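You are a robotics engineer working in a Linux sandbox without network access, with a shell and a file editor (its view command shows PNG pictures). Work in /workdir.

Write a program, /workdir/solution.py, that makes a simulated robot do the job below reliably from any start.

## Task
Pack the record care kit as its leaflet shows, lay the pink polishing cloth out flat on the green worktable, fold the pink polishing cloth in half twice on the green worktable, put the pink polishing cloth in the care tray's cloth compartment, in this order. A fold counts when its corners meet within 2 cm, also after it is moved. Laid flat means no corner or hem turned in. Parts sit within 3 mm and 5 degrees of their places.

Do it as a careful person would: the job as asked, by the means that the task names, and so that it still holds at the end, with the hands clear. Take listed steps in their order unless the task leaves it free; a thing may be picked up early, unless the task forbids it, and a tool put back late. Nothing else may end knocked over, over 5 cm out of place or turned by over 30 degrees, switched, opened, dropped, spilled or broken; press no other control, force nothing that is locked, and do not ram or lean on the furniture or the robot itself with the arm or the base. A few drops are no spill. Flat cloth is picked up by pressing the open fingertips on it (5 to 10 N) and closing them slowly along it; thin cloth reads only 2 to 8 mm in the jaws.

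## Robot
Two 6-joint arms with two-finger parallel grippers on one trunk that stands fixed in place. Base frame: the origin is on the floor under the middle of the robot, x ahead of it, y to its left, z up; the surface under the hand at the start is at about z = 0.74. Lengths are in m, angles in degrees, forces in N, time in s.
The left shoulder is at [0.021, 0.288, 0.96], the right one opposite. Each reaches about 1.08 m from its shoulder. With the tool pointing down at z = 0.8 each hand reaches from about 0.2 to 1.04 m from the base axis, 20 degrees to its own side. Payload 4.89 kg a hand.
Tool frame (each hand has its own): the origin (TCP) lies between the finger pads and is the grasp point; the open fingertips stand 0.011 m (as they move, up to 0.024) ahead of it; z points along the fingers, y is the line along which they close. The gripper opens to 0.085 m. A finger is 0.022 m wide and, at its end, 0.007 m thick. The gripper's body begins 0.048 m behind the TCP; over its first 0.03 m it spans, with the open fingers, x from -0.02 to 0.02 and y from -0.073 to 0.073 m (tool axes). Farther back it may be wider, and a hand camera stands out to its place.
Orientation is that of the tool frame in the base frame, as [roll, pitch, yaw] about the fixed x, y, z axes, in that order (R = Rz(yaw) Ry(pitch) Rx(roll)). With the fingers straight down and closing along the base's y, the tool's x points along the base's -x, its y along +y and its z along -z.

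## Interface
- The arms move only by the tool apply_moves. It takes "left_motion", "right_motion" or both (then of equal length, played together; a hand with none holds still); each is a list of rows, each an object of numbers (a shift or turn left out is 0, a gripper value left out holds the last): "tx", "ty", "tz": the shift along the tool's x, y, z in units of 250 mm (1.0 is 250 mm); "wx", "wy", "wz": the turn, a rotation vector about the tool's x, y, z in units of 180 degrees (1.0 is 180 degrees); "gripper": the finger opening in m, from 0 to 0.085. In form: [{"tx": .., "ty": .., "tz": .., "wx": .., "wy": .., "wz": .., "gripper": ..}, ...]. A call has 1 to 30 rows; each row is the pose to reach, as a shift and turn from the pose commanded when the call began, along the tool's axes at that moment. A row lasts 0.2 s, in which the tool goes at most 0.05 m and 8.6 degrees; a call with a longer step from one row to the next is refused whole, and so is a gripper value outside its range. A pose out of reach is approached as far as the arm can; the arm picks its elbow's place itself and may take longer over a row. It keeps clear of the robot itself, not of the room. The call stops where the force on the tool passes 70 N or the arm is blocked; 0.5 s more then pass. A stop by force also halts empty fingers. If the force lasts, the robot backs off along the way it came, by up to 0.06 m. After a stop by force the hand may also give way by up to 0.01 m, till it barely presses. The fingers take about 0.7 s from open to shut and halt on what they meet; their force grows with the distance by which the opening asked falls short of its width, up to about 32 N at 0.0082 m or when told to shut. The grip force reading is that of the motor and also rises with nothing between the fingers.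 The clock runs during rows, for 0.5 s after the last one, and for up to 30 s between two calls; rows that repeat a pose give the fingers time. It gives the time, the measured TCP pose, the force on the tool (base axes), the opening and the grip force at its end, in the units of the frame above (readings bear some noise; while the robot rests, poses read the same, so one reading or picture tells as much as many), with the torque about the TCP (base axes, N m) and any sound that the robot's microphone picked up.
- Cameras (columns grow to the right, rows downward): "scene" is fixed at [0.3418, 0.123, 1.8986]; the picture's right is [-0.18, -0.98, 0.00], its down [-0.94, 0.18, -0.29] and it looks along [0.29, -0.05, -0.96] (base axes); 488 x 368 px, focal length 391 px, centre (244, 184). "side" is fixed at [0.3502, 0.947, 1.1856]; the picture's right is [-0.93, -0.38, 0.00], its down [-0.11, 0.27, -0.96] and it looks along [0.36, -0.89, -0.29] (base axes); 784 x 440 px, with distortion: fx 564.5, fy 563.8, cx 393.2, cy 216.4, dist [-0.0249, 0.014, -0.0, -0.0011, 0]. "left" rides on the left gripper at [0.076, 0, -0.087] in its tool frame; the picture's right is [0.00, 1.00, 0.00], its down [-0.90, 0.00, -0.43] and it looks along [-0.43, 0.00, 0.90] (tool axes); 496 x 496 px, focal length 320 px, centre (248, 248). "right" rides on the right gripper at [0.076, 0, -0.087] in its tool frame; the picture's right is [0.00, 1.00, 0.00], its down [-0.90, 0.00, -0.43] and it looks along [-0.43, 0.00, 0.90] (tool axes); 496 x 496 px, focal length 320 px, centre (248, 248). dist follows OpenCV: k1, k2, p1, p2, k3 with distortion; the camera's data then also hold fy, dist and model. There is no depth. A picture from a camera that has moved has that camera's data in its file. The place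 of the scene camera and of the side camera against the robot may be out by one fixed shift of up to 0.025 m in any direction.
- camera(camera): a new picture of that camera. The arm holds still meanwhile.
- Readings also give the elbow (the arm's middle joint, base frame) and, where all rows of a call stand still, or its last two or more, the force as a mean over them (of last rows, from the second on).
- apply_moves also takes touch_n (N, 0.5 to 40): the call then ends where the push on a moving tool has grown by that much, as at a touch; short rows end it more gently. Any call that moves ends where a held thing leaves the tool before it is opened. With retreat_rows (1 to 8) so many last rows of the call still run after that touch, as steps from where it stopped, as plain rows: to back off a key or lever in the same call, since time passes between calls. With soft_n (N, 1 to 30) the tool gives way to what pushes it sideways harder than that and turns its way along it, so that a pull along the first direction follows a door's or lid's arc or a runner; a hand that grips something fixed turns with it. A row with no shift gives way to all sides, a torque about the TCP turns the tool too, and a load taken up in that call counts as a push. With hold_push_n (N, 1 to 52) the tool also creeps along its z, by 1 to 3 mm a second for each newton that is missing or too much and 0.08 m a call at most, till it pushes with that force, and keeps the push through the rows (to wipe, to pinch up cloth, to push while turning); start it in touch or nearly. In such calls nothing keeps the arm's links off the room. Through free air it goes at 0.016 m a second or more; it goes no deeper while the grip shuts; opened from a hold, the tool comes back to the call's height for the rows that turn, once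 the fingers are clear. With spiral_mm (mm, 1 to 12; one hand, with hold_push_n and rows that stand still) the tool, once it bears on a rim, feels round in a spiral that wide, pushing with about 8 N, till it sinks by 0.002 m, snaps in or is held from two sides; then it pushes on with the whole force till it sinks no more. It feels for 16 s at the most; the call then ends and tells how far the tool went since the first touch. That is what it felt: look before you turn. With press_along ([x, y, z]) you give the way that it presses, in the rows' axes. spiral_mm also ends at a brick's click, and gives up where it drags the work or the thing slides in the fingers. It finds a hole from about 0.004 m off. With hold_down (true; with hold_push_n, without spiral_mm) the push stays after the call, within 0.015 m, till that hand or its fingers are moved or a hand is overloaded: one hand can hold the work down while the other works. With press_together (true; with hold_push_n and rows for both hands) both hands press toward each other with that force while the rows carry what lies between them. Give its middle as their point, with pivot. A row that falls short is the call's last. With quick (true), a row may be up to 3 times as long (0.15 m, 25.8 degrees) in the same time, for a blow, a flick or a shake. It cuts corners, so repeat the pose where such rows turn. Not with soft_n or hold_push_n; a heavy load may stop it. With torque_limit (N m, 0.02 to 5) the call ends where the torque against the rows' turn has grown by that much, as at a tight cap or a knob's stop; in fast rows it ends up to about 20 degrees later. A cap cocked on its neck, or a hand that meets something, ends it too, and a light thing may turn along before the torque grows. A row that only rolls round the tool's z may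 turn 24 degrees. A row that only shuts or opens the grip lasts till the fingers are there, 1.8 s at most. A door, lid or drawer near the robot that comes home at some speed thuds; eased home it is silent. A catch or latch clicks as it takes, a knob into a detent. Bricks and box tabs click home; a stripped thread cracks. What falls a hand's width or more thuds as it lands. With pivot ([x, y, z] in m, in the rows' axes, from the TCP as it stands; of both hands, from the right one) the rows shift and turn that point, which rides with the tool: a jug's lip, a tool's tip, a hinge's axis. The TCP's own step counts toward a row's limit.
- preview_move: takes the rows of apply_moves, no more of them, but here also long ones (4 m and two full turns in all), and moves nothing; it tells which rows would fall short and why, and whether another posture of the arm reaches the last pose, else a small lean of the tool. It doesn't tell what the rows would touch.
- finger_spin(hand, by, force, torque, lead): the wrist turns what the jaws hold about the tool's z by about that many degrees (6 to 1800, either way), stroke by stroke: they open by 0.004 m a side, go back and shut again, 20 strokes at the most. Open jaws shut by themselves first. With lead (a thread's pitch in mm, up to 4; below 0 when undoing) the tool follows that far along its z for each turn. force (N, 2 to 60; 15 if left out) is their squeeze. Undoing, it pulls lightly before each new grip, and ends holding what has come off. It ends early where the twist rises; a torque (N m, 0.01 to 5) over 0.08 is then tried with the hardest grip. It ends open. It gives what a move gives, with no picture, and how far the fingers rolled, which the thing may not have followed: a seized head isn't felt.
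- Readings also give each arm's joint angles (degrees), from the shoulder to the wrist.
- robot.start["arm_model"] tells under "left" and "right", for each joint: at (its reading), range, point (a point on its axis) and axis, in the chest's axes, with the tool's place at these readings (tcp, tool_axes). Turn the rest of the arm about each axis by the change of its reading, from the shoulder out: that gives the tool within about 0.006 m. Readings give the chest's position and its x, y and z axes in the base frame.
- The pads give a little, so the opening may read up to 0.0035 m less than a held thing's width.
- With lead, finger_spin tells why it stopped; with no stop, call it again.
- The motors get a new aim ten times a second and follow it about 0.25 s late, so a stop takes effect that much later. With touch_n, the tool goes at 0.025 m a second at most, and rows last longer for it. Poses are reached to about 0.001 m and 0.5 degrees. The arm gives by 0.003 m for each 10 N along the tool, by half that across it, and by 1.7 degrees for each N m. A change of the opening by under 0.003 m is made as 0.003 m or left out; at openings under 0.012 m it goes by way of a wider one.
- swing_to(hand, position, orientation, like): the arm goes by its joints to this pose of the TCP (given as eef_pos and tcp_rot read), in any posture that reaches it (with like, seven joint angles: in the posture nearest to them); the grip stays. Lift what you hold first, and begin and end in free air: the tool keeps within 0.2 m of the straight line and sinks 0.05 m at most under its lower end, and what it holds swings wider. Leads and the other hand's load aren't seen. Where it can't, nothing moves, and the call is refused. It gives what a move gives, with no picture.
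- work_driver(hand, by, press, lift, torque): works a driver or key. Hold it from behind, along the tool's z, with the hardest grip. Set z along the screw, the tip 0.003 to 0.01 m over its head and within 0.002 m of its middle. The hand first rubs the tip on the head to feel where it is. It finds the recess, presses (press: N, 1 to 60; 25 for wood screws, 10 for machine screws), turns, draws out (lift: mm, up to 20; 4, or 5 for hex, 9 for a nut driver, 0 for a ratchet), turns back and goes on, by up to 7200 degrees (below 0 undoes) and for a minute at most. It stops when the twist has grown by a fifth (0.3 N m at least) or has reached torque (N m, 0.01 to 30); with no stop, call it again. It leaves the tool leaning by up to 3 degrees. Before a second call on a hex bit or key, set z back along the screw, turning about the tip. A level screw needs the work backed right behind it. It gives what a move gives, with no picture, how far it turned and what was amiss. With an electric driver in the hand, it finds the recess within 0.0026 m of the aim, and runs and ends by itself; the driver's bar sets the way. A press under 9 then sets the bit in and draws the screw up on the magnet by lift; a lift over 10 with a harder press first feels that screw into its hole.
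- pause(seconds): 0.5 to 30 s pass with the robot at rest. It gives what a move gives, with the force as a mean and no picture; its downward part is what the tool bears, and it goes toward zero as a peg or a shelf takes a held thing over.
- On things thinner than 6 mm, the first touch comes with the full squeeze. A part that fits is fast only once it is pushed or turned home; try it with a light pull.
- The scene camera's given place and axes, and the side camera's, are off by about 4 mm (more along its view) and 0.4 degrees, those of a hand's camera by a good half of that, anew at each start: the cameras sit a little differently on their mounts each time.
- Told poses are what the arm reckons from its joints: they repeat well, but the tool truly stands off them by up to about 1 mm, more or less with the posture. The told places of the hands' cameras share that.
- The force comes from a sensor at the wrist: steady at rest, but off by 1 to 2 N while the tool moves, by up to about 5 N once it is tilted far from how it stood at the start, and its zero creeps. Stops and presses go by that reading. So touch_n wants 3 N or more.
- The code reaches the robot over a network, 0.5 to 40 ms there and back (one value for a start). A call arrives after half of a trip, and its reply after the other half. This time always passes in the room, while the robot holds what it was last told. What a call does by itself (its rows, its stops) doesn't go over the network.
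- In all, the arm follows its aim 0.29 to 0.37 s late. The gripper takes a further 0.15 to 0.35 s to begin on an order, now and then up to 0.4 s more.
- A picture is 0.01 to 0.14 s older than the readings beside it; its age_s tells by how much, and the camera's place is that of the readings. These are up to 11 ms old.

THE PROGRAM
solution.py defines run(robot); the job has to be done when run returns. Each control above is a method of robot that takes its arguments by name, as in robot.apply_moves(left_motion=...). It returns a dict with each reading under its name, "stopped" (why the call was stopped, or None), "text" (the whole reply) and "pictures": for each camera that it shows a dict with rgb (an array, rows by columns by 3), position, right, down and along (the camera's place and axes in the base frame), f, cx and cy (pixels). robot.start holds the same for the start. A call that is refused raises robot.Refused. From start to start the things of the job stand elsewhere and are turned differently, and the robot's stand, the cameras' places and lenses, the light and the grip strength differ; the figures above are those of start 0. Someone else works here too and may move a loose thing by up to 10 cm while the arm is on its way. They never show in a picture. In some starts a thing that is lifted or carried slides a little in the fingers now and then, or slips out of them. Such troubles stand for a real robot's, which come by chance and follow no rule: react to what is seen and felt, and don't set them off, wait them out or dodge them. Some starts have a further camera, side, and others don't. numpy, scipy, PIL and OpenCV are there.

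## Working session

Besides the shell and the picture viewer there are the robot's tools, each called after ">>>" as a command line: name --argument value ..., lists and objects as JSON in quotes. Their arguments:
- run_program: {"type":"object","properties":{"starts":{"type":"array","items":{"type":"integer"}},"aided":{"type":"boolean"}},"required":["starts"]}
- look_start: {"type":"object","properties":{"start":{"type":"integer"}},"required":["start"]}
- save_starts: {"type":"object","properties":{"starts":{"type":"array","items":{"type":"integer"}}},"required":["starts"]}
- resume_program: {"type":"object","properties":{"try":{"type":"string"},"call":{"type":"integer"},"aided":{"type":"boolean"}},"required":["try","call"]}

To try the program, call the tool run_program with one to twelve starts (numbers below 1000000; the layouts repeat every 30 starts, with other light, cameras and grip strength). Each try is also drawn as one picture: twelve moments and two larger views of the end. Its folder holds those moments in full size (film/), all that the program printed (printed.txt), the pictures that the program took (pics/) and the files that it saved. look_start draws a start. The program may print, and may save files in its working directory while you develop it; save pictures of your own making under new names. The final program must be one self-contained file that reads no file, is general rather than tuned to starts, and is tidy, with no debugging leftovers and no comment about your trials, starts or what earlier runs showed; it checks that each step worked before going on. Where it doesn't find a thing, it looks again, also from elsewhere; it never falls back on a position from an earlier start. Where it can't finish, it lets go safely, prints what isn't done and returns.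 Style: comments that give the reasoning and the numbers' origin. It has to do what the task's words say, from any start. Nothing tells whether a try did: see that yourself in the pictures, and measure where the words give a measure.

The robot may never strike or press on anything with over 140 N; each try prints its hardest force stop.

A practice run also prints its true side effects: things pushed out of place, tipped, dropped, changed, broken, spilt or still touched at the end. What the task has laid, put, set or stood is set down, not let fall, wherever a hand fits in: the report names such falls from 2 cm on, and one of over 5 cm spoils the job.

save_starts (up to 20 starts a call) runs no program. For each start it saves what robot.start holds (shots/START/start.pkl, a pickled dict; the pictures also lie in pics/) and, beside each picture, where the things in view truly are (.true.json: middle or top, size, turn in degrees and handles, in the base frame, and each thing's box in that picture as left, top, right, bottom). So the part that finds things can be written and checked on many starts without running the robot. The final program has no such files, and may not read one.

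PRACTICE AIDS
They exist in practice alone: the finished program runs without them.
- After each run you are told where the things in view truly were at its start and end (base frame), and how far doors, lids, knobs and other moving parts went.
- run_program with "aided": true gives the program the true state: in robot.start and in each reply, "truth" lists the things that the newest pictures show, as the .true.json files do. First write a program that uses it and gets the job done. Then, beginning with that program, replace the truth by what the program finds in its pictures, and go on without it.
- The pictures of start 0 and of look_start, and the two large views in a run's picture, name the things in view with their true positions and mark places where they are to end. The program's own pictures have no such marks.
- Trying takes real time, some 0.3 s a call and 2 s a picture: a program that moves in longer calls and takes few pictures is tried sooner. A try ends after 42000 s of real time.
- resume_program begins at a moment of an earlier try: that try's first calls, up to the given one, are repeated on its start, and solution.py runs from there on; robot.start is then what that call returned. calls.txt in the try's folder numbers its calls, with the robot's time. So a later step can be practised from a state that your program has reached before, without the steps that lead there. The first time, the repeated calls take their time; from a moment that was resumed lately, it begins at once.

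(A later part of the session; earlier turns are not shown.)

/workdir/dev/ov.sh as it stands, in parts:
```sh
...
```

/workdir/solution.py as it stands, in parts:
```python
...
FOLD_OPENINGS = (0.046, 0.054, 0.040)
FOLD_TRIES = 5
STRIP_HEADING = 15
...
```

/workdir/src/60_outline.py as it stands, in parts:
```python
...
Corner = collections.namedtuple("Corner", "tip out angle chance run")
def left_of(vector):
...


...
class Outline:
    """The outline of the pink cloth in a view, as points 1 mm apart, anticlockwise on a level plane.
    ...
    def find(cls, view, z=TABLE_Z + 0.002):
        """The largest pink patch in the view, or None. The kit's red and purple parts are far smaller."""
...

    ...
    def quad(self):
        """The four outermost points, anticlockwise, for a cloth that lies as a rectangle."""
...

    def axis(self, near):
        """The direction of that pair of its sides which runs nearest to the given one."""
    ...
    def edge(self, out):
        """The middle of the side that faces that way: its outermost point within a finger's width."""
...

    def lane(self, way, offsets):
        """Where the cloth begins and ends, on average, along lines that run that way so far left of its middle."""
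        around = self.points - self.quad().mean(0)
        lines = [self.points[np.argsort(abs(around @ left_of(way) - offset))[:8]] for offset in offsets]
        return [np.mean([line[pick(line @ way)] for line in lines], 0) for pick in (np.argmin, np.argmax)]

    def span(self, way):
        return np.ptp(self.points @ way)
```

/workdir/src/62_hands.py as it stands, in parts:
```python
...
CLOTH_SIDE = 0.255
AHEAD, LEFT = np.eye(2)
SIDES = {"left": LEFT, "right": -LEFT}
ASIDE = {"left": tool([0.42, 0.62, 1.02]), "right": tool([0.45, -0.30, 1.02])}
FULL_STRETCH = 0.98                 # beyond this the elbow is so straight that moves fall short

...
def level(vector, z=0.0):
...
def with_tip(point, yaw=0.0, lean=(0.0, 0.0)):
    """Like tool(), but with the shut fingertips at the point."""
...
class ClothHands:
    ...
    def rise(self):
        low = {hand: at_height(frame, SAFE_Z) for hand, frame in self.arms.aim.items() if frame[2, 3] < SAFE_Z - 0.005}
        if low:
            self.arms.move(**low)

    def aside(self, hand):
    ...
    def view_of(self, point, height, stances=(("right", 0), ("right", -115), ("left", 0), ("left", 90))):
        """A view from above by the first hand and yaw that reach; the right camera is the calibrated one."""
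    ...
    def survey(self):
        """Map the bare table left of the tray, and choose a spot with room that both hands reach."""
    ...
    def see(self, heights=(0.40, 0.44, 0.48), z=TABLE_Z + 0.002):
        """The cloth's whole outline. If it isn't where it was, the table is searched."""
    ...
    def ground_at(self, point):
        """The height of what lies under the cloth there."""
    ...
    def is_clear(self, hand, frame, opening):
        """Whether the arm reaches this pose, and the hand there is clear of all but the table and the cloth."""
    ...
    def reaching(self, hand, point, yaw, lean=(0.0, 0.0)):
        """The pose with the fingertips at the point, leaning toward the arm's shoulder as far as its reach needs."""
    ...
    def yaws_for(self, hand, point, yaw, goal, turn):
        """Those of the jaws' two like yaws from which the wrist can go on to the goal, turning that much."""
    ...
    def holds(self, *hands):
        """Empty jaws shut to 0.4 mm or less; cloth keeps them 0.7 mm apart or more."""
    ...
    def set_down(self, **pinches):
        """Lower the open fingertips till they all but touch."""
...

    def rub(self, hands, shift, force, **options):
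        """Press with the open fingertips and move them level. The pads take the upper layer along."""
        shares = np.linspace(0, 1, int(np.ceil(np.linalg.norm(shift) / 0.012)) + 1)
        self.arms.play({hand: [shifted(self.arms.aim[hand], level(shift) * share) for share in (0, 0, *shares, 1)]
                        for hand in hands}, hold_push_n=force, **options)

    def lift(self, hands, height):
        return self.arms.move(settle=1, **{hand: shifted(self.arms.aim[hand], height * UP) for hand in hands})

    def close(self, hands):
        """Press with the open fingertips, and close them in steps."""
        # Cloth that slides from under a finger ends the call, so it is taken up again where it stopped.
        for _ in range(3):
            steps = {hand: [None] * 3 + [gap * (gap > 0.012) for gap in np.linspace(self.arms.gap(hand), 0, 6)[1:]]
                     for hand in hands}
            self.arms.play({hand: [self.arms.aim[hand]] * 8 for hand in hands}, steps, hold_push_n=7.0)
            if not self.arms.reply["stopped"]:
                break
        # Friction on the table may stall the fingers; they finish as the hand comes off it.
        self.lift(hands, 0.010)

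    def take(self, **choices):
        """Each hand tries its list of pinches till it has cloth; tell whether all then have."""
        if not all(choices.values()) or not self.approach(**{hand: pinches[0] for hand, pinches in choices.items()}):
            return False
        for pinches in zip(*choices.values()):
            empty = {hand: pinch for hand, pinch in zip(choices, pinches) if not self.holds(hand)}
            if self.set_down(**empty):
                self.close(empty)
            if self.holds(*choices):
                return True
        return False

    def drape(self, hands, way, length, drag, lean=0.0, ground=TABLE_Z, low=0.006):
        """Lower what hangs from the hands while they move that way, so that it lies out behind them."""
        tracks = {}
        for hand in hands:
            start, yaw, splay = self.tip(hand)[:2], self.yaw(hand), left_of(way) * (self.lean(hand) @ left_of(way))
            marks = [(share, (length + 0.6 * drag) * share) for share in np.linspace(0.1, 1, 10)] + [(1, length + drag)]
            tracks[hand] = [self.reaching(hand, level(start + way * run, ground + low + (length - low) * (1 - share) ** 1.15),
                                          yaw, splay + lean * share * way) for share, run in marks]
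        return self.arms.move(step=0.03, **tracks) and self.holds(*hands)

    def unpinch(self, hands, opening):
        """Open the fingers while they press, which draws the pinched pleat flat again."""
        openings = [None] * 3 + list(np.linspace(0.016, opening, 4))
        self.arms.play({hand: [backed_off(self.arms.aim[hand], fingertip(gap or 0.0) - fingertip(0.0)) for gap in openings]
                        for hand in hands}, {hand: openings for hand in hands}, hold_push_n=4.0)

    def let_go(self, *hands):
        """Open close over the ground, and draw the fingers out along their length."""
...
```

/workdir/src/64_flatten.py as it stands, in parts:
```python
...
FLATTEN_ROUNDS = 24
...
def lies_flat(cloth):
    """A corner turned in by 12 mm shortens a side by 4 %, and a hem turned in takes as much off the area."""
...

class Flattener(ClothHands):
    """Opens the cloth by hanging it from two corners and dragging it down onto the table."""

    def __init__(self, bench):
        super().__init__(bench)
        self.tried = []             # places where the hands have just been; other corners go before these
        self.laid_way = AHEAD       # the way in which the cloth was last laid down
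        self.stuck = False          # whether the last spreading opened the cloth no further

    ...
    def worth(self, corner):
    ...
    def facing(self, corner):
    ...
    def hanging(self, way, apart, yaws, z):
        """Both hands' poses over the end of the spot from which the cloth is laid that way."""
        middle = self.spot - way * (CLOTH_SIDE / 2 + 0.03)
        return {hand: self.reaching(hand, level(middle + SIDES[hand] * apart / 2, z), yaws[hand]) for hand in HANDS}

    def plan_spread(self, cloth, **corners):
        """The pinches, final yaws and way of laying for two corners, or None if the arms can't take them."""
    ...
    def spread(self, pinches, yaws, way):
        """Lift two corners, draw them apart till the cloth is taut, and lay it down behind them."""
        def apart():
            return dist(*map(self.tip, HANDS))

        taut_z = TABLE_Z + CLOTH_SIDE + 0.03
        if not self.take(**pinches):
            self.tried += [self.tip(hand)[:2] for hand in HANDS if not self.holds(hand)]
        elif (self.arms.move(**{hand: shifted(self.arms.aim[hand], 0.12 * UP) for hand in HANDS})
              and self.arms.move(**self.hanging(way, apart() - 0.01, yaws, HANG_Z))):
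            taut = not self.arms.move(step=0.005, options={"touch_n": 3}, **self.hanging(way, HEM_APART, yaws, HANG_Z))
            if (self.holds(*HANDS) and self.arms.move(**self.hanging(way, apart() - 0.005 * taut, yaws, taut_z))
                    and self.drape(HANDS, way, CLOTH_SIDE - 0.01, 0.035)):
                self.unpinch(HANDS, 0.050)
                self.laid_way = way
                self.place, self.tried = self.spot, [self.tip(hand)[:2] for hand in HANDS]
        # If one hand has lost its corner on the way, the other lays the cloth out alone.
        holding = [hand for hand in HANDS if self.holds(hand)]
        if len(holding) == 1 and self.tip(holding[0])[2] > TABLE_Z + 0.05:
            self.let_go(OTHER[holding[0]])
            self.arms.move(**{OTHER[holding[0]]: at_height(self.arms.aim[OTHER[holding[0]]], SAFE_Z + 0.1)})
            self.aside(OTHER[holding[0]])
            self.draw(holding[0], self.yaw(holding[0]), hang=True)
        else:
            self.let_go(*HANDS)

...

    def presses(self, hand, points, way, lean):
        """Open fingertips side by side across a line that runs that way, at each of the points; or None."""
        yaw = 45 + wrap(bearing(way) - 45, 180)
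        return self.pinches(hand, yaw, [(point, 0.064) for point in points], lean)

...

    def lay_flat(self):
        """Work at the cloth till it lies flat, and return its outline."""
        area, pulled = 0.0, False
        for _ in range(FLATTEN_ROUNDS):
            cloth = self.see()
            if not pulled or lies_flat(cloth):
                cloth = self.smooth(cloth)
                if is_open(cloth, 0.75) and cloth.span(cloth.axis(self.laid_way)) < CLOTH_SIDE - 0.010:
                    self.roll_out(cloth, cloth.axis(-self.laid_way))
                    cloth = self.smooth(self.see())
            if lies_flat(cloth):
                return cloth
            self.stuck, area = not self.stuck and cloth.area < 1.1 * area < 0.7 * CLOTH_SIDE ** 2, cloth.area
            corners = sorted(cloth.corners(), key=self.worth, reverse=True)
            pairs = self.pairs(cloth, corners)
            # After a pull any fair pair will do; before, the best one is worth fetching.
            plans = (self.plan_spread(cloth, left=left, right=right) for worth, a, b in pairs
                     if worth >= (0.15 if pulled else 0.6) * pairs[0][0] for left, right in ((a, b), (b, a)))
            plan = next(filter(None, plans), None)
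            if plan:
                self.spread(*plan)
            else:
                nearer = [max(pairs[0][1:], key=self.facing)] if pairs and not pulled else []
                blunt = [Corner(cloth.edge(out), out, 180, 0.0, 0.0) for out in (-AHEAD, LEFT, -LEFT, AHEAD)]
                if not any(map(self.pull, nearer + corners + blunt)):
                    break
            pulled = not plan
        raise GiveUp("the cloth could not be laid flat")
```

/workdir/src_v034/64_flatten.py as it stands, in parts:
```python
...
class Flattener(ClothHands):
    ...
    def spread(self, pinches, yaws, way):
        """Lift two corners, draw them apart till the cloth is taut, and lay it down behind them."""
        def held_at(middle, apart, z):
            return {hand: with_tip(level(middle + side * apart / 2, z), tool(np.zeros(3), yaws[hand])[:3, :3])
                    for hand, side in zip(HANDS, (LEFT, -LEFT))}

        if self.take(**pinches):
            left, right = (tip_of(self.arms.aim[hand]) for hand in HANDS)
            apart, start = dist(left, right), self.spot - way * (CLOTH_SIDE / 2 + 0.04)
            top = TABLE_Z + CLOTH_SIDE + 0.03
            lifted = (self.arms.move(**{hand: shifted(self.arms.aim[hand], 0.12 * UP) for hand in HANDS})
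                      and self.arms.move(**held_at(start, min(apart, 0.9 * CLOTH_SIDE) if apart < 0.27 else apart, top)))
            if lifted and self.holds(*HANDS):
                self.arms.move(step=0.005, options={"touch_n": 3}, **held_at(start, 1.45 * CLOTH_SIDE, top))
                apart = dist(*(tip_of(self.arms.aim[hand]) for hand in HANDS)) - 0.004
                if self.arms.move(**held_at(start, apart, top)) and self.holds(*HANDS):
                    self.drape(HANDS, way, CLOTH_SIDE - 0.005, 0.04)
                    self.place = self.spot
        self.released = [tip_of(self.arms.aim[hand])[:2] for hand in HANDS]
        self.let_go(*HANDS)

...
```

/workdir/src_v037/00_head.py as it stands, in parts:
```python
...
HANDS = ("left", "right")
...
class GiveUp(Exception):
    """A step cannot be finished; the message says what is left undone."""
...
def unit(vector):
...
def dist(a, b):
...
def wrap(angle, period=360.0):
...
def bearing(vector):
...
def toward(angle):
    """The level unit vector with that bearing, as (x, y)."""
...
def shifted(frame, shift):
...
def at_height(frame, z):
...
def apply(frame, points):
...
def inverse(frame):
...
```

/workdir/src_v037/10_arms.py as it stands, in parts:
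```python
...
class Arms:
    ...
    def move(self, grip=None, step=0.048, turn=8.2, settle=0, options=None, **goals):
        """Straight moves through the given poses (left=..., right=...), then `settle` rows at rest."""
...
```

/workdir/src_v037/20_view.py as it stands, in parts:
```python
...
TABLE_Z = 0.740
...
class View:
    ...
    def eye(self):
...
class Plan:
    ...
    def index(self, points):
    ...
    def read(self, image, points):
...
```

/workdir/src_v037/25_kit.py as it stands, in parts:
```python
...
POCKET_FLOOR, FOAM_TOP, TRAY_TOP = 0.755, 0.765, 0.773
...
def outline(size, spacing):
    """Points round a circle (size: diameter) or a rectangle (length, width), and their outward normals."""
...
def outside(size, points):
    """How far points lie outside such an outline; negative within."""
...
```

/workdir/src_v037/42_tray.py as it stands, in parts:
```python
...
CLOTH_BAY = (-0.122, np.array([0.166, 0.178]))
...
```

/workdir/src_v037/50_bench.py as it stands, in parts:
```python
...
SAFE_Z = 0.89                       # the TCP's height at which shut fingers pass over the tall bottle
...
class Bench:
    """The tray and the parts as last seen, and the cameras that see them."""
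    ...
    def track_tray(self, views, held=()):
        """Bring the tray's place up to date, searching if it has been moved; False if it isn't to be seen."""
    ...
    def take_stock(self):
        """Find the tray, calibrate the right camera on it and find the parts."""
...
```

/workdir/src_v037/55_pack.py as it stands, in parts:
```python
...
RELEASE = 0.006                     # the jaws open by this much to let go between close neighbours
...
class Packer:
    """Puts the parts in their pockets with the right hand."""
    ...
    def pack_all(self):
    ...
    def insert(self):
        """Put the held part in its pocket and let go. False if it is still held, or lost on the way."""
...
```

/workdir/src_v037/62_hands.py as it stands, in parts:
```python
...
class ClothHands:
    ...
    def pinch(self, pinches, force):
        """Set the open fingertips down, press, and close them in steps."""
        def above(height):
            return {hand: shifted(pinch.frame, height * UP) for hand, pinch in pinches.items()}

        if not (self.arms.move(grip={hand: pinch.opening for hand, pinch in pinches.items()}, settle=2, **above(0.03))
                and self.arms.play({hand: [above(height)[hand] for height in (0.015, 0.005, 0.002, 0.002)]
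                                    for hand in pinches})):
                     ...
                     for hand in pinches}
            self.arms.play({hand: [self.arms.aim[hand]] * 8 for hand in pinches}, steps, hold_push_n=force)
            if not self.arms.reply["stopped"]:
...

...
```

View /tmp/m.png

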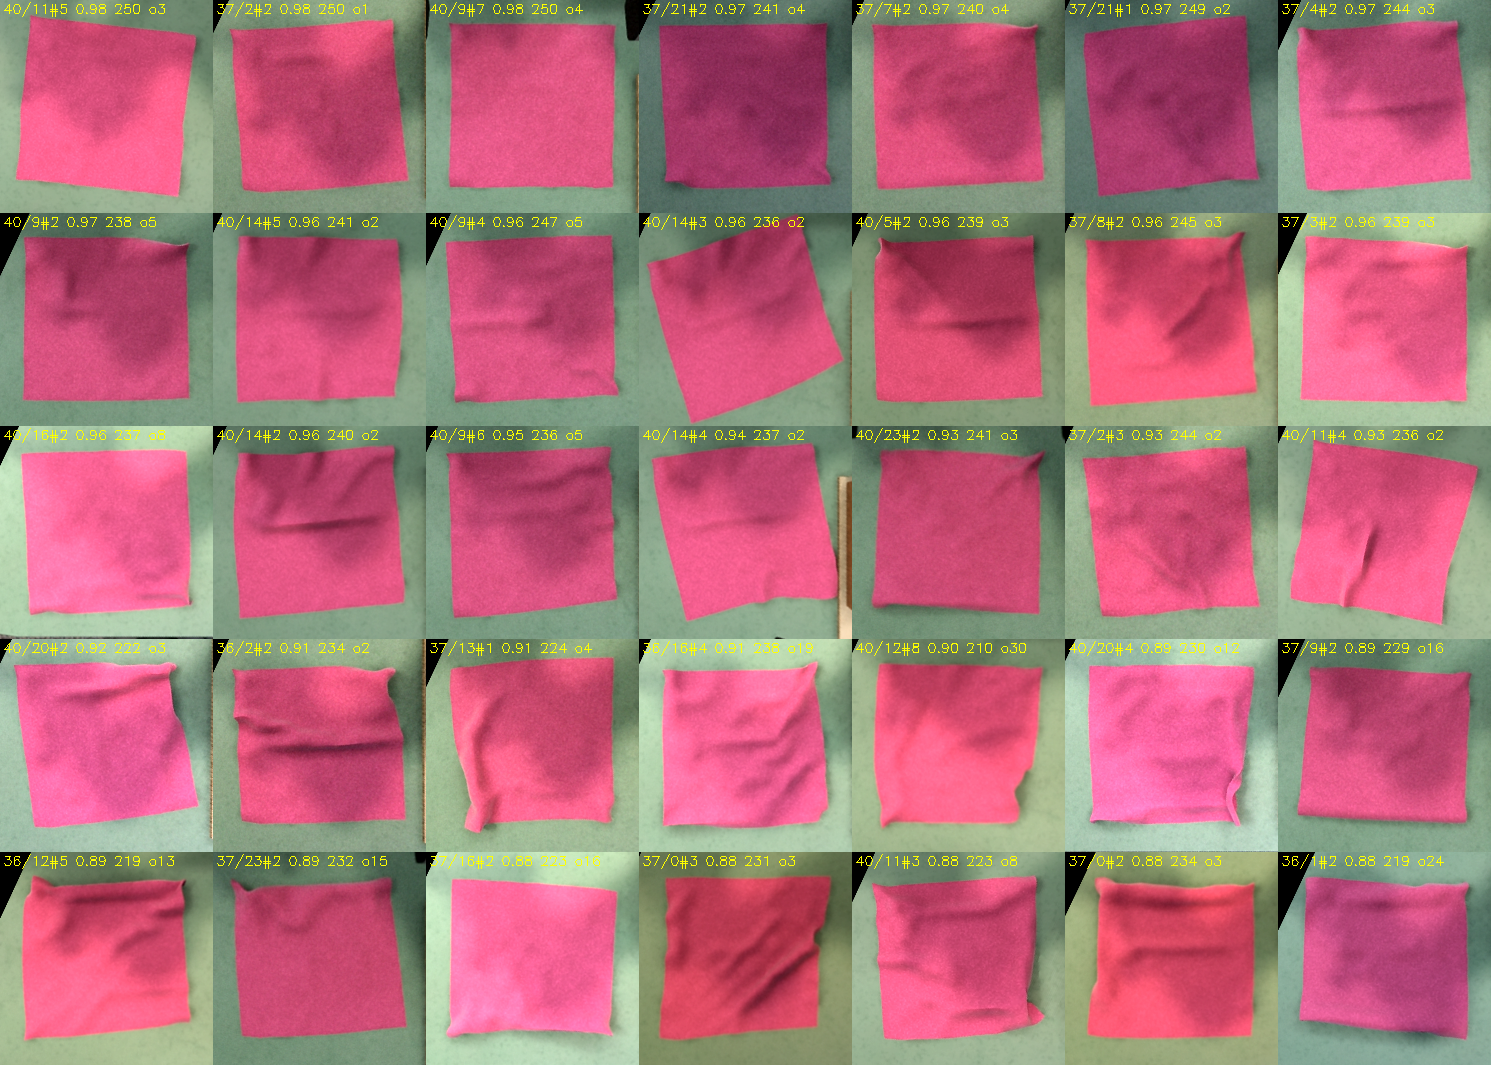

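```bash
cd /workdir; dev/ov.sh 040 | cut -c1-110; dev/ov.sh 037 | cut -c1-110; grep -n "def pack_all" -B3 -A62 src/55_pack.py; grep -n "def let_go" -A14 src/55_pack.py; cat dev/c1.py dev/p1.py | cut -c1-200
```

```text
1: .32/56 pull .8/22 spread .89/17 w .62/25 pull .43/35 pull .35/41 spread GIVEUP the cloth could not be laid 
5: .32/62 spread .74/28 spread .97/16 w .32/48 pull .4/45 spread .63/39 spread GIVEUP the cloth could not be l
6: .33/56 spread .44/39 spread .57/37 pull .57/39 spread .73/28 pull GIVEUP the cloth could not be laid flat
9: .31/62 pull .8/28 spread .99/17 w .47/27 spread .97/10 w .88/32 spread .96/12 w .97/7 F1 .52/9(2,2) F2 .27/
11: .35/58 spread .35/58 pull .82/33 spread .9/32 w .94/15 w .99/6 F1 .52/8(2,6) F2 .28/31(50) stow .29/43(44)
12: .3/64 spread .33/44 spread .33/44 pull .4/48 spread .82/31 w .82/31 w .82/31 w .82/31 w .9/23 w .87/22 spr
14: .28/62 pull .81/28 spread .96/15 w .97/11 w .94/11 w .95/9 F1 .51/13(4,2) F2 .32/44(148) stow .28/76(112) 
16: .28/61 pull .56/38 spread .96/16 w .63/23 pull .53/42 spread .6/28 pull GIVEUP the cloth could not be laid
17: .33/63 spread .33/45 pull .49/37 spread .78/30 w .2/62 pull .23/71 pull pull pull GIVEUP the cloth could n
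20: .31/64 pull .81/22 spread .93/21 w .42/55 spread .9/30 w .33/53 pull .46/38 spread GIVEUP the cloth could 
23: .3/67 pull .76/23 spread .94/16 w .66/21 spread .85/24 w .65/27 pull .59/38 spread GIVEUP the cloth could 
26: .33/52 pull .69/38 spread .88/31 w .37/37 spread .55/29 pull .46/26 spread GIVEUP the cloth could not be l
0: .26/53 spread .62/30 spread .9/20 .91/18 DONE
2: .3/61 pull .83/23 spread .99/9 .93/11 DONE
3: .32/61 pull .75/27 spread .97/18 .69/28 DONE
4: .36/64 pull .86/39 spread .97/13 .87/30 DONE
7: .28/50 pull .79/27 spread .98/16 .36/49 DONE
8: .33/57 pull .75/36 spread .97/14 .34/70 roll roll .3/71 roll .3/70 roll roll .29/73 .32/70 DONE
9: .31/62 pull .82/21 spread .91/12 .8/21 roll .83/28 .69/24 DONE
10: .25/56 pull .4/40 pull .28/53 pull .38/44 spread .87/31 .47/37 roll .47/37 roll .47/37 roll .47/38 .55/51 
13: .33/59 spread .94/26 .36/33 roll roll roll .37/25 roll roll roll .37/28 roll roll roll .39/25 .39/25 DONE
16: .28/61 pull .62/39 spread .88/32 .87/17 DONE
21: .31/64 pull .98/10 spread .99/17 .66/39 DONE
23: .3/67 pull .77/24 spread .9/27 .87/25 DONE
87-        self.held = None            # its pose in the tool's frame,
88-        self.width = 0.0            # and its width between the pads
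89-
90:    def pack_all(self):
91-        bench, tries = self.bench, collections.Counter()
92-        while len(bench.packed) < len(KIT) or not self.all_seated():
93-            part = next(part for part in KIT if part not in bench.packed)
94-            tries[part] += 1
95-            if tries[part] > 12:
96-                raise GiveUp(f"the {part.name} could not be packed")
97-            self.pack(part, tries[part])
98-
99-    def all_seated(self):
100-        """A last look at the whole kit; what isn't seated counts as loose again."""
101-        bench = self.bench
102-        middle = apply(bench.tray, [FOAM_BAY[0], 0, 0])
103-        doubted = list(bench.packed)
104-        for offset in ([0.02, 0], [-0.03, 0.07], [0.07, -0.07]):
105-            view = bench.view_from("right", overlook(middle[:2] + offset, 0.27))
106-            bench.track_tray([view])
107-            doubted = [part for part in doubted if not bench.is_seated(part, [view])]
108-            if not doubted:
109-                return True
110-        for part in doubted:
111-            self.unpack(part)
112-        return False
113-
114-    def unpack(self, part):
115-        self.bench.packed.remove(part)
116-        self.bench.loose[part] = self.bench.tray @ part.pocket
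117-
118-    def pack(self, part, attempt):
119-        """One go at a part. If anything is amiss it ends with the hand empty and up, for a new look."""
120-        if part not in self.bench.loose:
121-            self.bench.hunt(part)
122-        view = self.look_over(part, attempt)
123-        if view is None or not self.pick(part, view):
124-            return
125-        if not self.insert() and self.holding():
126-            self.set_down()
127-        if self.part is not None:       # it has slipped out, and is searched for in the next go
128-            self.let_go(self.width + RELEASE)
129-
130-    def look_over(self, part, attempt):
131-        """A view of the part from above and a little aside, from a new side in each attempt.
132-
133-        None if the part has gone, or if it sits in its pocket after all.
134-        """
135-        bench = self.bench
136-        place = part.middle(bench.loose.pop(part))[:2]
137-        aside = 0.05 * toward(bearing(bench.tray[:2, 3] - place) + 100 * (attempt - 1))
138-        view = bench.view_from("right", overlook(place + aside, 0.29))
139-        bench.track_tray([view])
140-        if dist(place, apply(bench.tray, part.pocket[:3, 3])[:2]) < 0.01 and bench.is_seated(part, [view]):
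141-            bench.packed.append(part)
142-            return None
143-        bench.loose.update(search_parts([part], [view], bench.tray, bench.places(), hints=[place]))
144-        bench.recheck([view])
145-        return view if part in bench.loose else None
146-
147-    # Choosing the grasp
148-
149-    def seats(self, part, grasp, width):
150-        """Tool poses that have the part in its pocket and room to let go, best first, each with its merit."""
151-        bench, options = self.bench, []
152-        points = hand_points(round(width + RELEASE, 3))
198:    def let_go(self, opening):
199-        """Open and draw straight back, then up."""
200-        self.arms.set_grip(right=min(opening, WIDE_OPEN))
201-        self.part = None
202-        here = self.arms.aim["right"]
203-        back = backed_off(here, 0.04)
204-        self.arms.move(right=[backed_off(here, 0.015), back, at_height(back, max(SAFE_Z, back[2, 3] + 0.02))],
205-                       settle=1)
206-
207-    def pick(self, part, far_view):
208-        """Take the part. False if the hand is still empty."""
209-        bench, arms = self.bench, self.arms
210-        for _ in range(3):
211-            frame = bench.loose[part]
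212-            grasp, opening = self.choose_grasp(part, frame)
def truth(tag):
    t = TRUTH.get('pink polishing cloth')
    if not t: return np.zeros((4, 3))
    C = np.array(t['own_corners']); d = lambda i, j: '%.0f' % (1000 * dist(C[i], C[j]))
    log('CLOTH', tag, *['%.0f,%.0f,%.0f' % tuple((c - [0, 0, TABLE_Z]) * 1000) for c in C], 'open', t['lies_open'], 'top %.0f' % (1000 * (t['top_z'] - TABLE_Z)), 'd', d(0, 1), d(1, 2), d(2, 3), d(3, 0
LAST = np.zeros((4, 3))
def who(tip):
    d = dist(LAST[:, :2], tip); return '*%d' % d.argmin() if d.min() < 0.015 else '-'
_see = ClothHands.see
def see(self, *a, **k):
    o = _see(self, *a, **k); C = truth('see'); q = o.quad()
    log('  OUT sides', (dist(q, np.roll(q, -1, 0)) * 1000).round(), 'span', *['%.0f' % (1000 * o.span(o.axis(w))) for w in (AHEAD, LEFT)], 'area %.3f' % (o.area / CLOTH_SIDE ** 2), o.real.all(), *['%.
    return o
ClothHands.see = see
_lg = ClothHands.let_go
def lg(self, *hands, **kw):
    SPY[0].camera('scene'); truth('letgo'); _lg(self, *hands, **kw)
ClothHands.let_go = lg
_dr = ClothHands.drape
def dr(self, hands, *a, **kw):
    SPY[0].camera('side' if 'side' in SPY[0].start.get('pictures', {'side': 1}) else 'scene'); truth('hanging')
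    log('  GRIP', *['%s:%s/%.0f' % (h[0], dist(LAST, self.tip(h)).argmin(), 1000 * dist(LAST, self.tip(h)).min()) for h in hands], '%.0f' % (1000 * dist(*map(self.tip, HANDS))), a[0])
    return _dr(self, hands, *a, **kw)
ClothHands.drape = dr
_pi = ClothHands.pinch
def pi(self, pinches, force):
    _pi(self, pinches, force)
    log('  PINCH', *['%s %.0f,%.0f g%.0f lean%.0f -> %.1f;' % (h[0], *tip_of(p.frame)[:2] * 1000, p.opening * 1000, angle_between(p.frame[:3, 2], -UP), 1000 * self.arms.gap(h)) for h, p in pinches.ite
ClothHands.pinch = pi
_su = ClothHands.survey
def su(self):
    _su(self); log('SPOT', self.spot, self.far_x, TRUTH.get('green worktable', {}).get('top'))
ClothHands.survey = su
_ft = Folder.fold_twice
def ft(self, *a):
    r = _ft(self, *a); log('  STAYED', getattr(self, 'stayed', None)); return r
Folder.fold_twice = ft
trace(Flattener, 'spread', 'pull', 'draw', 'lay_flat', enter=True); trace(Folder, 'fold_once', 'fold_twice', 'stow', 'put_away', enter=True); trace(ClothHands, 'take', 'drape')
FLATTEN_ROUNDS = 9; FOLD_TRIES = 2
def run(robot):
    r = Spy(robot); SPY.append(r); bench = Bench(r)
    try:
        bench.take_stock(); _pickle.dump((bench.mount, bench.tray), open('mount.pkl', 'wb'))
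        if not _os.environ.get('NOPACK'): Packer(bench).pack_all(); log('PACKED'); report_parts()
        Folder(bench).finish(); log('DONE')
    except GiveUp as e: log('GIVEUP', e)
    except Exception:
        import traceback; log('CRASH', traceback.format_exc())
    r.camera('scene'); truth('end'); report_parts()
trace(Packer, 'pack', 'pick', 'insert', 'set_down', 'all_seated', 'look_over', enter=True)
trace(Bench, 'hunt', 'calibrate', 'take_stock', enter=True)
trace(Packer, 'choose_grasp', 'carry', 'confirm'); trace(Bench, 'is_seated'); trace(None, 'search_parts')
_tt = Bench.track_tray
def _tt2(self, *a):
    r = _tt(self, *a); t = TRUTH.get('record care tray')
    if t and self.tray is not None:
        e = (self.tray[:2, 3] - t['centre'][:2]) * 1000
        if not r or np.hypot(*e) > 2.2: log('  TRAYOFF', r, e.round(1))
    return r
Bench.track_tray = _tt2
_fa = fit_at
def fit_at(part, *a):
    r = _fa(part, *a); t = TRUTH.get(TN[part.name])
    log('  fit', part.name, '%.2f' % r[0], _short(r[1]), *([((part.middle(r[1]) - t['centre']) * 1000).round(1), t['tilt']] if t else [])); return r
_lh = Packer.look_at_held
def _lh2(self, view):
    old = self.held; _lh(self, view); t = TRUTH.get(TN[self.part.name]); H = self.arms.pose('right'); m = self.part.middle
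    log('  HELD', self.part.name, 'change', ((m(self.held) - m(old)) * 1000).round(1), '%.1f' % turn_between(old, self.held), *(['true', ((apply(inverse(H), t['centre']) - m(old)) * 1000).round(1), t[
    _pickle.dump(old, open('held%03d.pkl' % SPY[0].n, 'wb'))
Packer.look_at_held = _lh2
def run(robot):
    r = Spy(robot); SPY.append(r); bench = Bench(r)
    try:
        bench.take_stock(); _pickle.dump(bench.mount, open('mount.pkl', 'wb'))
        Packer(bench).pack_all()
    except GiveUp as e: log('GIVEUP', e)
    except Exception:
        import traceback; log('CRASH', traceback.format_exc())
    r.camera('scene'); report_parts()
```

```bash
cd /workdir; cp -r src src_v040; python - <<'E'
import re
def sub(path, old, new):
    s=open(path).read(); assert s.count(old)==1,(path,old[:60],s.count(old)); open(path,'w').write(s.replace(old,new))
def cut(path, start, end):
    s=open(path).read(); i=s.index(start); j=s.index(end,i); open(path,'w').write(s[:i]+s[j:])
O='src/60_outline.py'; H='src/62_hands.py'; F='src/64_flatten.py'
cut(O,'    def lane(self','    def span(self')
sub(O,'''    def span(self, way):
        return np.ptp(self.points @ way)
''','''    def spans(self):
        """Its extent along its two axes, the smaller first."""
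        return np.sort([np.ptp(self.points @ self.axis(way)) for way in np.eye(2)])

    def sides(self):
        return dist(self.quad(), np.roll(self.quad(), -1, 0))
''')
cut(H,'    def rub(self','    def lift(self')
sub(H,'''        low = {hand: at_height(frame, SAFE_Z) for hand, frame in self.arms.aim.items() if frame[2, 3] < SAFE_Z - 0.005}
        if low:
            self.arms.move(**low)
''','''        # An arm that is folded up close to the trunk only comes free forward.
        for ahead in (0.0, 0.06):
            low = {hand: at_height(shifted(frame, level(ahead * AHEAD)), SAFE_Z)
                   for hand, frame in self.arms.aim.items() if frame[2, 3] < SAFE_Z - 0.005}
            if low:
                self.arms.move(**low)
''')
sub(H,'def close(self, hands):','def close(self, hands, force):')
sub(H,'steps, hold_push_n=7.0)','steps, hold_push_n=force)')
sub(H,'def take(self, **choices):','def take(self, force=LIGHT_PRESS, **choices):')
sub(H,'self.close(empty)','self.close(empty, force)')
sub(H,'''FULL_STRETCH = 0.98 ''','''# Pressed lightly, the closing pads gather only the layer that they touch; pressed firmly, the one under it too.
LIGHT_PRESS, FIRM_PRESS = 7.0, 20.0
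FULL_STRETCH = 0.98 ''')
s=open(H).read(); i=s.index('    def drape('); j=s.index('    def unpinch(')
s=s[:i]+'''    def drape(self, hands, way, length, drag, lean=0.0, ground=TABLE_Z, low=0.006):
        """Lower what hangs from the hands while they move that way, so that it lies out behind them.

        A cloth dragged over the ground sags so that it spans about 1 - height^2 of its length. On that
        parabola it stays taut: its lower edge trails instead of being tucked under, and it doesn't arch.
        """
        tracks = {}
        for hand in hands:
            start, yaw, splay = self.tip(hand)[:2], self.yaw(hand), left_of(way) * (self.lean(hand) @ left_of(way))
            marks = [(height, (length + 0.75 * drag) * (1 - height ** 2)) for height in np.linspace(0.9, 0, 10)]
            tracks[hand] = [self.reaching(hand, level(start + way * run, ground + low + (length - low) * height),
                                          yaw, splay + lean * (1 - height ** 2) * way)
                            for height, run in marks + [(0, length + drag)]]
        return self.arms.move(step=0.035, **tracks) and self.holds(*hands)

'''+s[j:]
open(H,'w').write(s)
cut(F,'    def presses(self','    def lay_flat(self')
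s=open(F).read(); i=s.index('\nLANE = '); j=s.index('class Flattener')
s=s[:i]+'''def lies_flat(cloth, share=0.95):
    """Whether the outline has that share of the cloth's area, its sides' length and four square corners.

    Ripples take up to 5 % off the area, a hem turned in by a finger's width 8 %. A corner turned in
    leaves two blunt ones, and hems that are rolled toward a corner make it pointed.
    """
    square = [corner.tip for corner in cloth.corners() if 60 < corner.angle < 110]
    return (cloth.area > share * CLOTH_SIDE ** 2 and cloth.sides().min() > (share - 0.025) * CLOTH_SIDE
            and all(any(dist(tip, point) < 0.008 for tip in square) for point in cloth.quad()))


'''+s[j:]
s=s.replace('''        self.laid_way = AHEAD       # the way in which the cloth was last laid down
''','').replace('''                self.laid_way = way
''','')
i=s.index('    def lay_flat(self')
s=s[:i]+'''    def lay_flat(self):
        """Work at the cloth till it lies flat, and return its outline."""
        area, pulled = 0.0, False
        for round_number in range(FLATTEN_ROUNDS):
            cloth = self.see()
            # Much handling leaves creases that don't lie down again, so a little more is allowed for them.
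            if lies_flat(cloth, 0.95 if round_number < 8 else 0.935):
                return cloth
            self.stuck, area = not self.stuck and cloth.area < 1.1 * area < 0.7 * CLOTH_SIDE ** 2, cloth.area
            corners = cloth.corners()
            # A heap hides its hems, so it is drawn out first. After a pull any fair pair of corners will do.
            pairs = self.pairs(cloth, corners) if pulled or area > 0.45 * CLOTH_SIDE ** 2 else []
            plans = (self.plan_spread(cloth, left=left, right=right) for worth, a, b in pairs
                     if worth >= (0.15 if pulled else 0.4) * pairs[0][0] for left, right in ((a, b), (b, a)))
            plan = next(filter(None, plans), None)
            if plan:
                self.spread(*plan)
            else:
                corners.sort(key=lambda corner: -self.worth(corner) * (1.3 + self.facing(corner)))
                blunt = [Corner(cloth.edge(out), out, 180, 0.0, 0.0) for out in (-AHEAD, LEFT, -LEFT, AHEAD)]
                if not any(map(self.pull, corners + blunt)):
                    break
            pulled = not plan
        raise GiveUp("the cloth could not be laid flat")


'''
s=s.replace('self.drape(HANDS, way, CLOTH_SIDE - 0.01, 0.035)','self.drape(HANDS, way, CLOTH_SIDE - 0.01, 0.045)').replace('way * (CLOTH_SIDE / 2 + 0.03)','way * (CLOTH_SIDE / 2 + 0.04)')
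open(F,'w').write(s)
E
cat > src/66_fold.py <<'E'
# ------------------------------------------------------------------------------------------------
# Folding and stowing the cloth
# ------------------------------------------------------------------------------------------------

FOLD_OPENINGS = (0.046, 0.054, 0.040)   # narrower jaws raise no pleat, much wider ones a flat-topped one
STRIP_HEADING = 15                      # nearer to straight ahead, the two wrists would meet
END_PINCHES = ((0.015, 0.064), (0.021, 0.076))
FOLD_TRIES = 5


def lies_folded(cloth, length):
    """Whether the outline is that of a neat fold, half the cloth's side wide and that long.

    A fold's bulge and the blur add some 5 mm to each span; layers that miss each other add their offset.
    """
    excess = cloth.spans() - [CLOTH_SIDE / 2, length]
    return (excess.min() > -0.015 and excess.max() < 0.018 and cloth.sides().min() > CLOTH_SIDE / 2 - 0.018
            and cloth.area > 0.9 * length * CLOTH_SIDE / 2)


class Folder(Flattener):
    """Folds the flat cloth twice and lays it into the tray."""

    def lay_doubled(self, heading, new_heading, way, end):
        """Lift the cloth by the two ends of the fold to be, turn it, and lay it down with that fold at `end`.

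        Its halves hang alike, so their corners meet without being aimed at.
        """
        apart, start, tracks = dist(*map(self.tip, HANDS)), end - 0.17 * way, {}
        for hand, side in SIDES.items():
            lean, yaw = self.lean(hand), self.yaw(hand)
            tracks[hand] = [with_tip(level(self.tip(hand), TABLE_Z + 0.13), yaw, lean)] + [
                self.reaching(hand, level(start + side[1] * apart / 2 * toward(heading + turn), TABLE_Z + 0.135),
                              yaw + turn, lean) for turn in np.linspace(0, new_heading - heading, 6)]
        self.place = end - 0.06 * way
        if self.arms.move(step=0.03, settle=2, **tracks):
            self.drape(HANDS, way, 0.115, 0.055, lean=30)

    def fold_once(self, cloth):
        """Double the cloth from the middles of its side hems, into a strip that points at the robot."""
        outs = {hand: cloth.axis(side) for hand, side in SIDES.items()}
        heading, way = bearing(outs["left"]), toward(STRIP_HEADING - 90)
        points = {hand: cloth.edge(out) - 0.010 * out for hand, out in outs.items()}
        if self.take(**{hand: self.pinches(hand, heading, [(points[hand], opening) for opening in FOLD_OPENINGS])
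                        for hand in HANDS}):
            self.lay_doubled(heading, STRIP_HEADING, way, self.spot + 0.05 * way)
        self.let_go(*HANDS)

    def fold_twice(self, cloth):
        """Double the strip from the middles of its long sides: its fold on the right, its hems on the left.

        The pads overhang the edges, so that both layers rise. The right hand leans off to leave the wrists room.
        """
        out = cloth.axis(LEFT)
        heading, way = bearing(out), left_of(out)
        hems, fold = cloth.edge(out) - 0.005 * out, cloth.edge(-out) + 0.009 * out
        left = self.pinches("left", heading - 180, [(hems, opening) for opening in FOLD_OPENINGS])
        right = self.pinches("right", heading, [(fold, opening) for opening in FOLD_OPENINGS], -5 * out)
        if self.take(FIRM_PRESS, left=left, right=right):
            self.lay_doubled(heading, heading, way, self.spot + 0.075 * way)
        self.let_go(*HANDS)

    def plan_stowing(self, tip, out):
        """A hand, its pinches, its yaw and its turn, and the way along which it lays the cloth into the tray."""
        ways = sorted(toward(bearing(self.bench.tray[:2, 0]) + 45 + 90 * np.arange(4)).T, key=lambda way: -way @ out)
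        for hand, way in itertools.product(("right", "left"), ways):
            turn, end = wrap(bearing(way) - bearing(out)), self.bay + STOW_REACH * way
            for yaw in self.yaws_for(hand, tip, bearing(-out), end, turn):
                pinches = self.pinches(hand, yaw, [(tip - depth * out, opening) for depth, opening in END_PINCHES])
                if pinches and self.is_clear(hand, with_tip(level(end, POCKET_FLOOR + 0.008), yaw + turn), 0.045):
                    return hand, pinches, yaw, turn, way
        return None

    @property
    def bay(self):
        return apply(self.bench.tray, [CLOTH_BAY[0], 0, 0])[:2]

    def stow(self, cloth):
        """Take the folded cloth astride its four loose corners, which can't part then, and lay it into the tray."""
        out = unit(cloth.axis(AHEAD) + cloth.axis(LEFT))
        tip = cloth.quad()[(cloth.quad() @ out).argmax()]
        plan = self.plan_stowing(tip, out)
        if plan is None:
            return
        hand, pinches, yaw, turn, way = plan
        if self.take(**{hand: pinches}):
            # The corners rise on an arc about the far corner, so that the layers don't slide on one another.
            path = [self.reaching(hand, level(tip - back * out, TABLE_Z + z), yaw)
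                    for back, z in ((0.03, 0.06), (0.08, 0.14), (0.10, 0.23))]
            start = self.bay + (STOW_REACH - 0.19) * way
            path += [self.reaching(hand, level(start, z), yaw + turn) for z in (TABLE_Z + 0.23, POCKET_FLOOR + 0.19)]
            if (self.arms.move(step=0.03, settle=2, **{hand: path})
                    and self.drape([hand], way, 0.165, 0.025, ground=POCKET_FLOOR, low=0.008)):
                self.unpinch([hand], 0.045)
                self.place = self.bay
        self.let_go(hand)

    def fold(self, cloth):
        """Fold the flat cloth twice; returns its outline, or None if a fold isn't neat."""
        for step, length, z in ((self.fold_once, CLOTH_SIDE, 0.002), (self.fold_twice, CLOTH_SIDE / 2, 0.004)):
            before = cloth.area
            for _ in range(3):
                step(cloth)
                cloth = self.see((0.34, 0.42, 0.48), TABLE_Z + z)
                if cloth.area < 0.95 * before:      # else the hands missed it, and it lies as it did
                    break
            if not lies_folded(cloth, length):
                return None
        return cloth

    def put_away(self, cloth):
        """Stow the folded cloth, and tell whether it then lies in its compartment, still folded."""
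        for _ in range(3):
            self.bench.track_tray([self.view_of(self.bench.tray[:2, 3], 0.36)])
            self.stow(cloth)
            cloth = self.see((0.30, 0.40), POCKET_FLOOR + 0.004)
            if self.ground_at(cloth.middle) > TABLE_Z:
                break
            cloth = Outline.find(cloth.view, TABLE_Z + 0.004)
            if not lies_folded(cloth, CLOTH_SIDE / 2):
                return False
        self.bench.track_tray([self.view_of(self.bench.tray[:2, 3], 0.36)])
        points = apply(inverse(self.bench.tray), np.insert(cloth.points, 2, 0, axis=1)) - [CLOTH_BAY[0], 0, 0]
        return outside(CLOTH_BAY[1], points).max() < 0.002 and lies_folded(cloth, CLOTH_SIDE / 2)

    def finish(self):
        """Lay flat, fold and stow; whatever goes amiss on the way, the cloth is laid flat again."""
        self.survey()
        for _ in range(FOLD_TRIES):
            cloth = self.fold(self.lay_flat())
            if cloth and self.put_away(cloth):
                return
        raise GiveUp("the cloth does not lie neatly folded in its compartment")


E
sed -i 's/^FOLD_TRIES = 5$/STOW_REACH = 0.070                      # the held corners end this far along the compartment'"'"'s diagonal\nFOLD_TRIES = 5/' src/66_fold.py
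cat > src/90_run.py <<'E'
# ------------------------------------------------------------------------------------------------
# The job
# ------------------------------------------------------------------------------------------------

def stand_clear(packer, folder):
    """Set down whatever is held, and take both hands up."""
    if packer.part is not None and packer.holding():
        try:
            packer.set_down()
        except GiveUp:
            # With no free place for it, the part goes down where the hand is.
            packer.arms.move(right=at_height(packer.arms.aim["right"], TABLE_Z), step=0.005, options={"touch_n": 4})
            packer.let_go(packer.width + RELEASE)
    holding = [hand for hand in HANDS if folder.holds(hand)]
    if holding and folder.bare is not None:
        folder.let_go(*holding)
    folder.rise()


def run(robot):
    bench = Bench(robot)
    packer, folder = Packer(bench), Folder(bench)
    undone = ["packing the kit", "laying the cloth flat, folding it and stowing it"]
    try:
        bench.take_stock()
        packer.pack_all()
        undone.pop(0)
        folder.finish()
        undone = ["the last check of the kit"]
        packer.pack_all()
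        print("The kit is packed, and the cloth lies folded twice in its compartment.")
    except (GiveUp, robot.Refused) as trouble:
        print(f"Stopped, because {trouble}. Not done: {'; '.join(undone)}.")
    stand_clear(packer, folder)
E
sed -n 1,40p src/64_flatten.py; grep -n "def holding" -A8 src/55_pack.py; sed -n 78,89p src/55_pack.py
```

```text
# ------------------------------------------------------------------------------------------------
# Laying the cloth flat
# ------------------------------------------------------------------------------------------------

# A corner pinch's distance behind the tip, and its opening. Astride the corner, the fingers stand on the
# table and buckle up all that lies between them. On top of it, they gather the upper layer alone.
ASTRIDE, ON_TOP = ((0.013, 0.060), (0.018, 0.070)), (0.028, 0.046)
HANG_Z = TABLE_Z + 0.34             # from here the cloth hangs free, whichever points are held
HEM_APART = CLOTH_SIDE - 0.022       # the fingertips' distance with a hem just straight between them
FLATTEN_ROUNDS = 24

def lies_flat(cloth, share=0.95):
    """Whether the outline has that share of the cloth's area, its sides' length and four square corners.

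    Ripples take up to 5 % off the area, a hem turned in by a finger's width 8 %. A corner turned in
    leaves two blunt ones, and hems that are rolled toward a corner make it pointed.
    """
    square = [corner.tip for corner in cloth.corners() if 60 < corner.angle < 110]
    return (cloth.area > share * CLOTH_SIDE ** 2 and cloth.sides().min() > (share - 0.025) * CLOTH_SIDE
            and all(any(dist(tip, point) < 0.008 for tip in square) for point in cloth.quad()))


class Flattener(ClothHands):
    """Opens the cloth by hanging it from two corners and dragging it down onto the table."""

    def __init__(self, bench):
        super().__init__(bench)
        self.tried = []             # places where the hands have just been; other corners go before these
        self.stuck = False          # whether the last spreading opened the cloth no further

    @property
    def landing(self):
        """Where a corner is drawn to: the spot's corner nearest to the right arm."""
        return self.spot - [0.10, 0.11]

    def worth(self, corner):
        return corner.chance * 0.4 ** sum(dist(corner.tip, point) < 0.04 for point in self.tried)

    def facing(self, corner):
        return unit(self.landing - corner.tip) @ corner.out
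193:    def holding(self):
194-        """The pads give by up to 3.5 mm; empty, the jaws close by the whole squeeze."""
195-        left = "left the tool" in (self.arms.reply["stopped"] or "")
196-        return not left and self.arms.gap("right") > self.width - 0.0055
197-
198-    def let_go(self, opening):
199-        """Open and draw straight back, then up."""
200-        self.arms.set_grip(right=min(opening, WIDE_OPEN))
201-        self.part = None
    return min(options, key=lambda option: option[:3])[3]


class Packer:
    """Puts the parts in their pockets with the right hand."""

    def __init__(self, bench):
        self.bench, self.arms = bench, bench.arms
        self.part = None            # the part in the jaws,
        self.held = None            # its pose in the tool's frame,
        self.width = 0.0            # and its width between the pads
```

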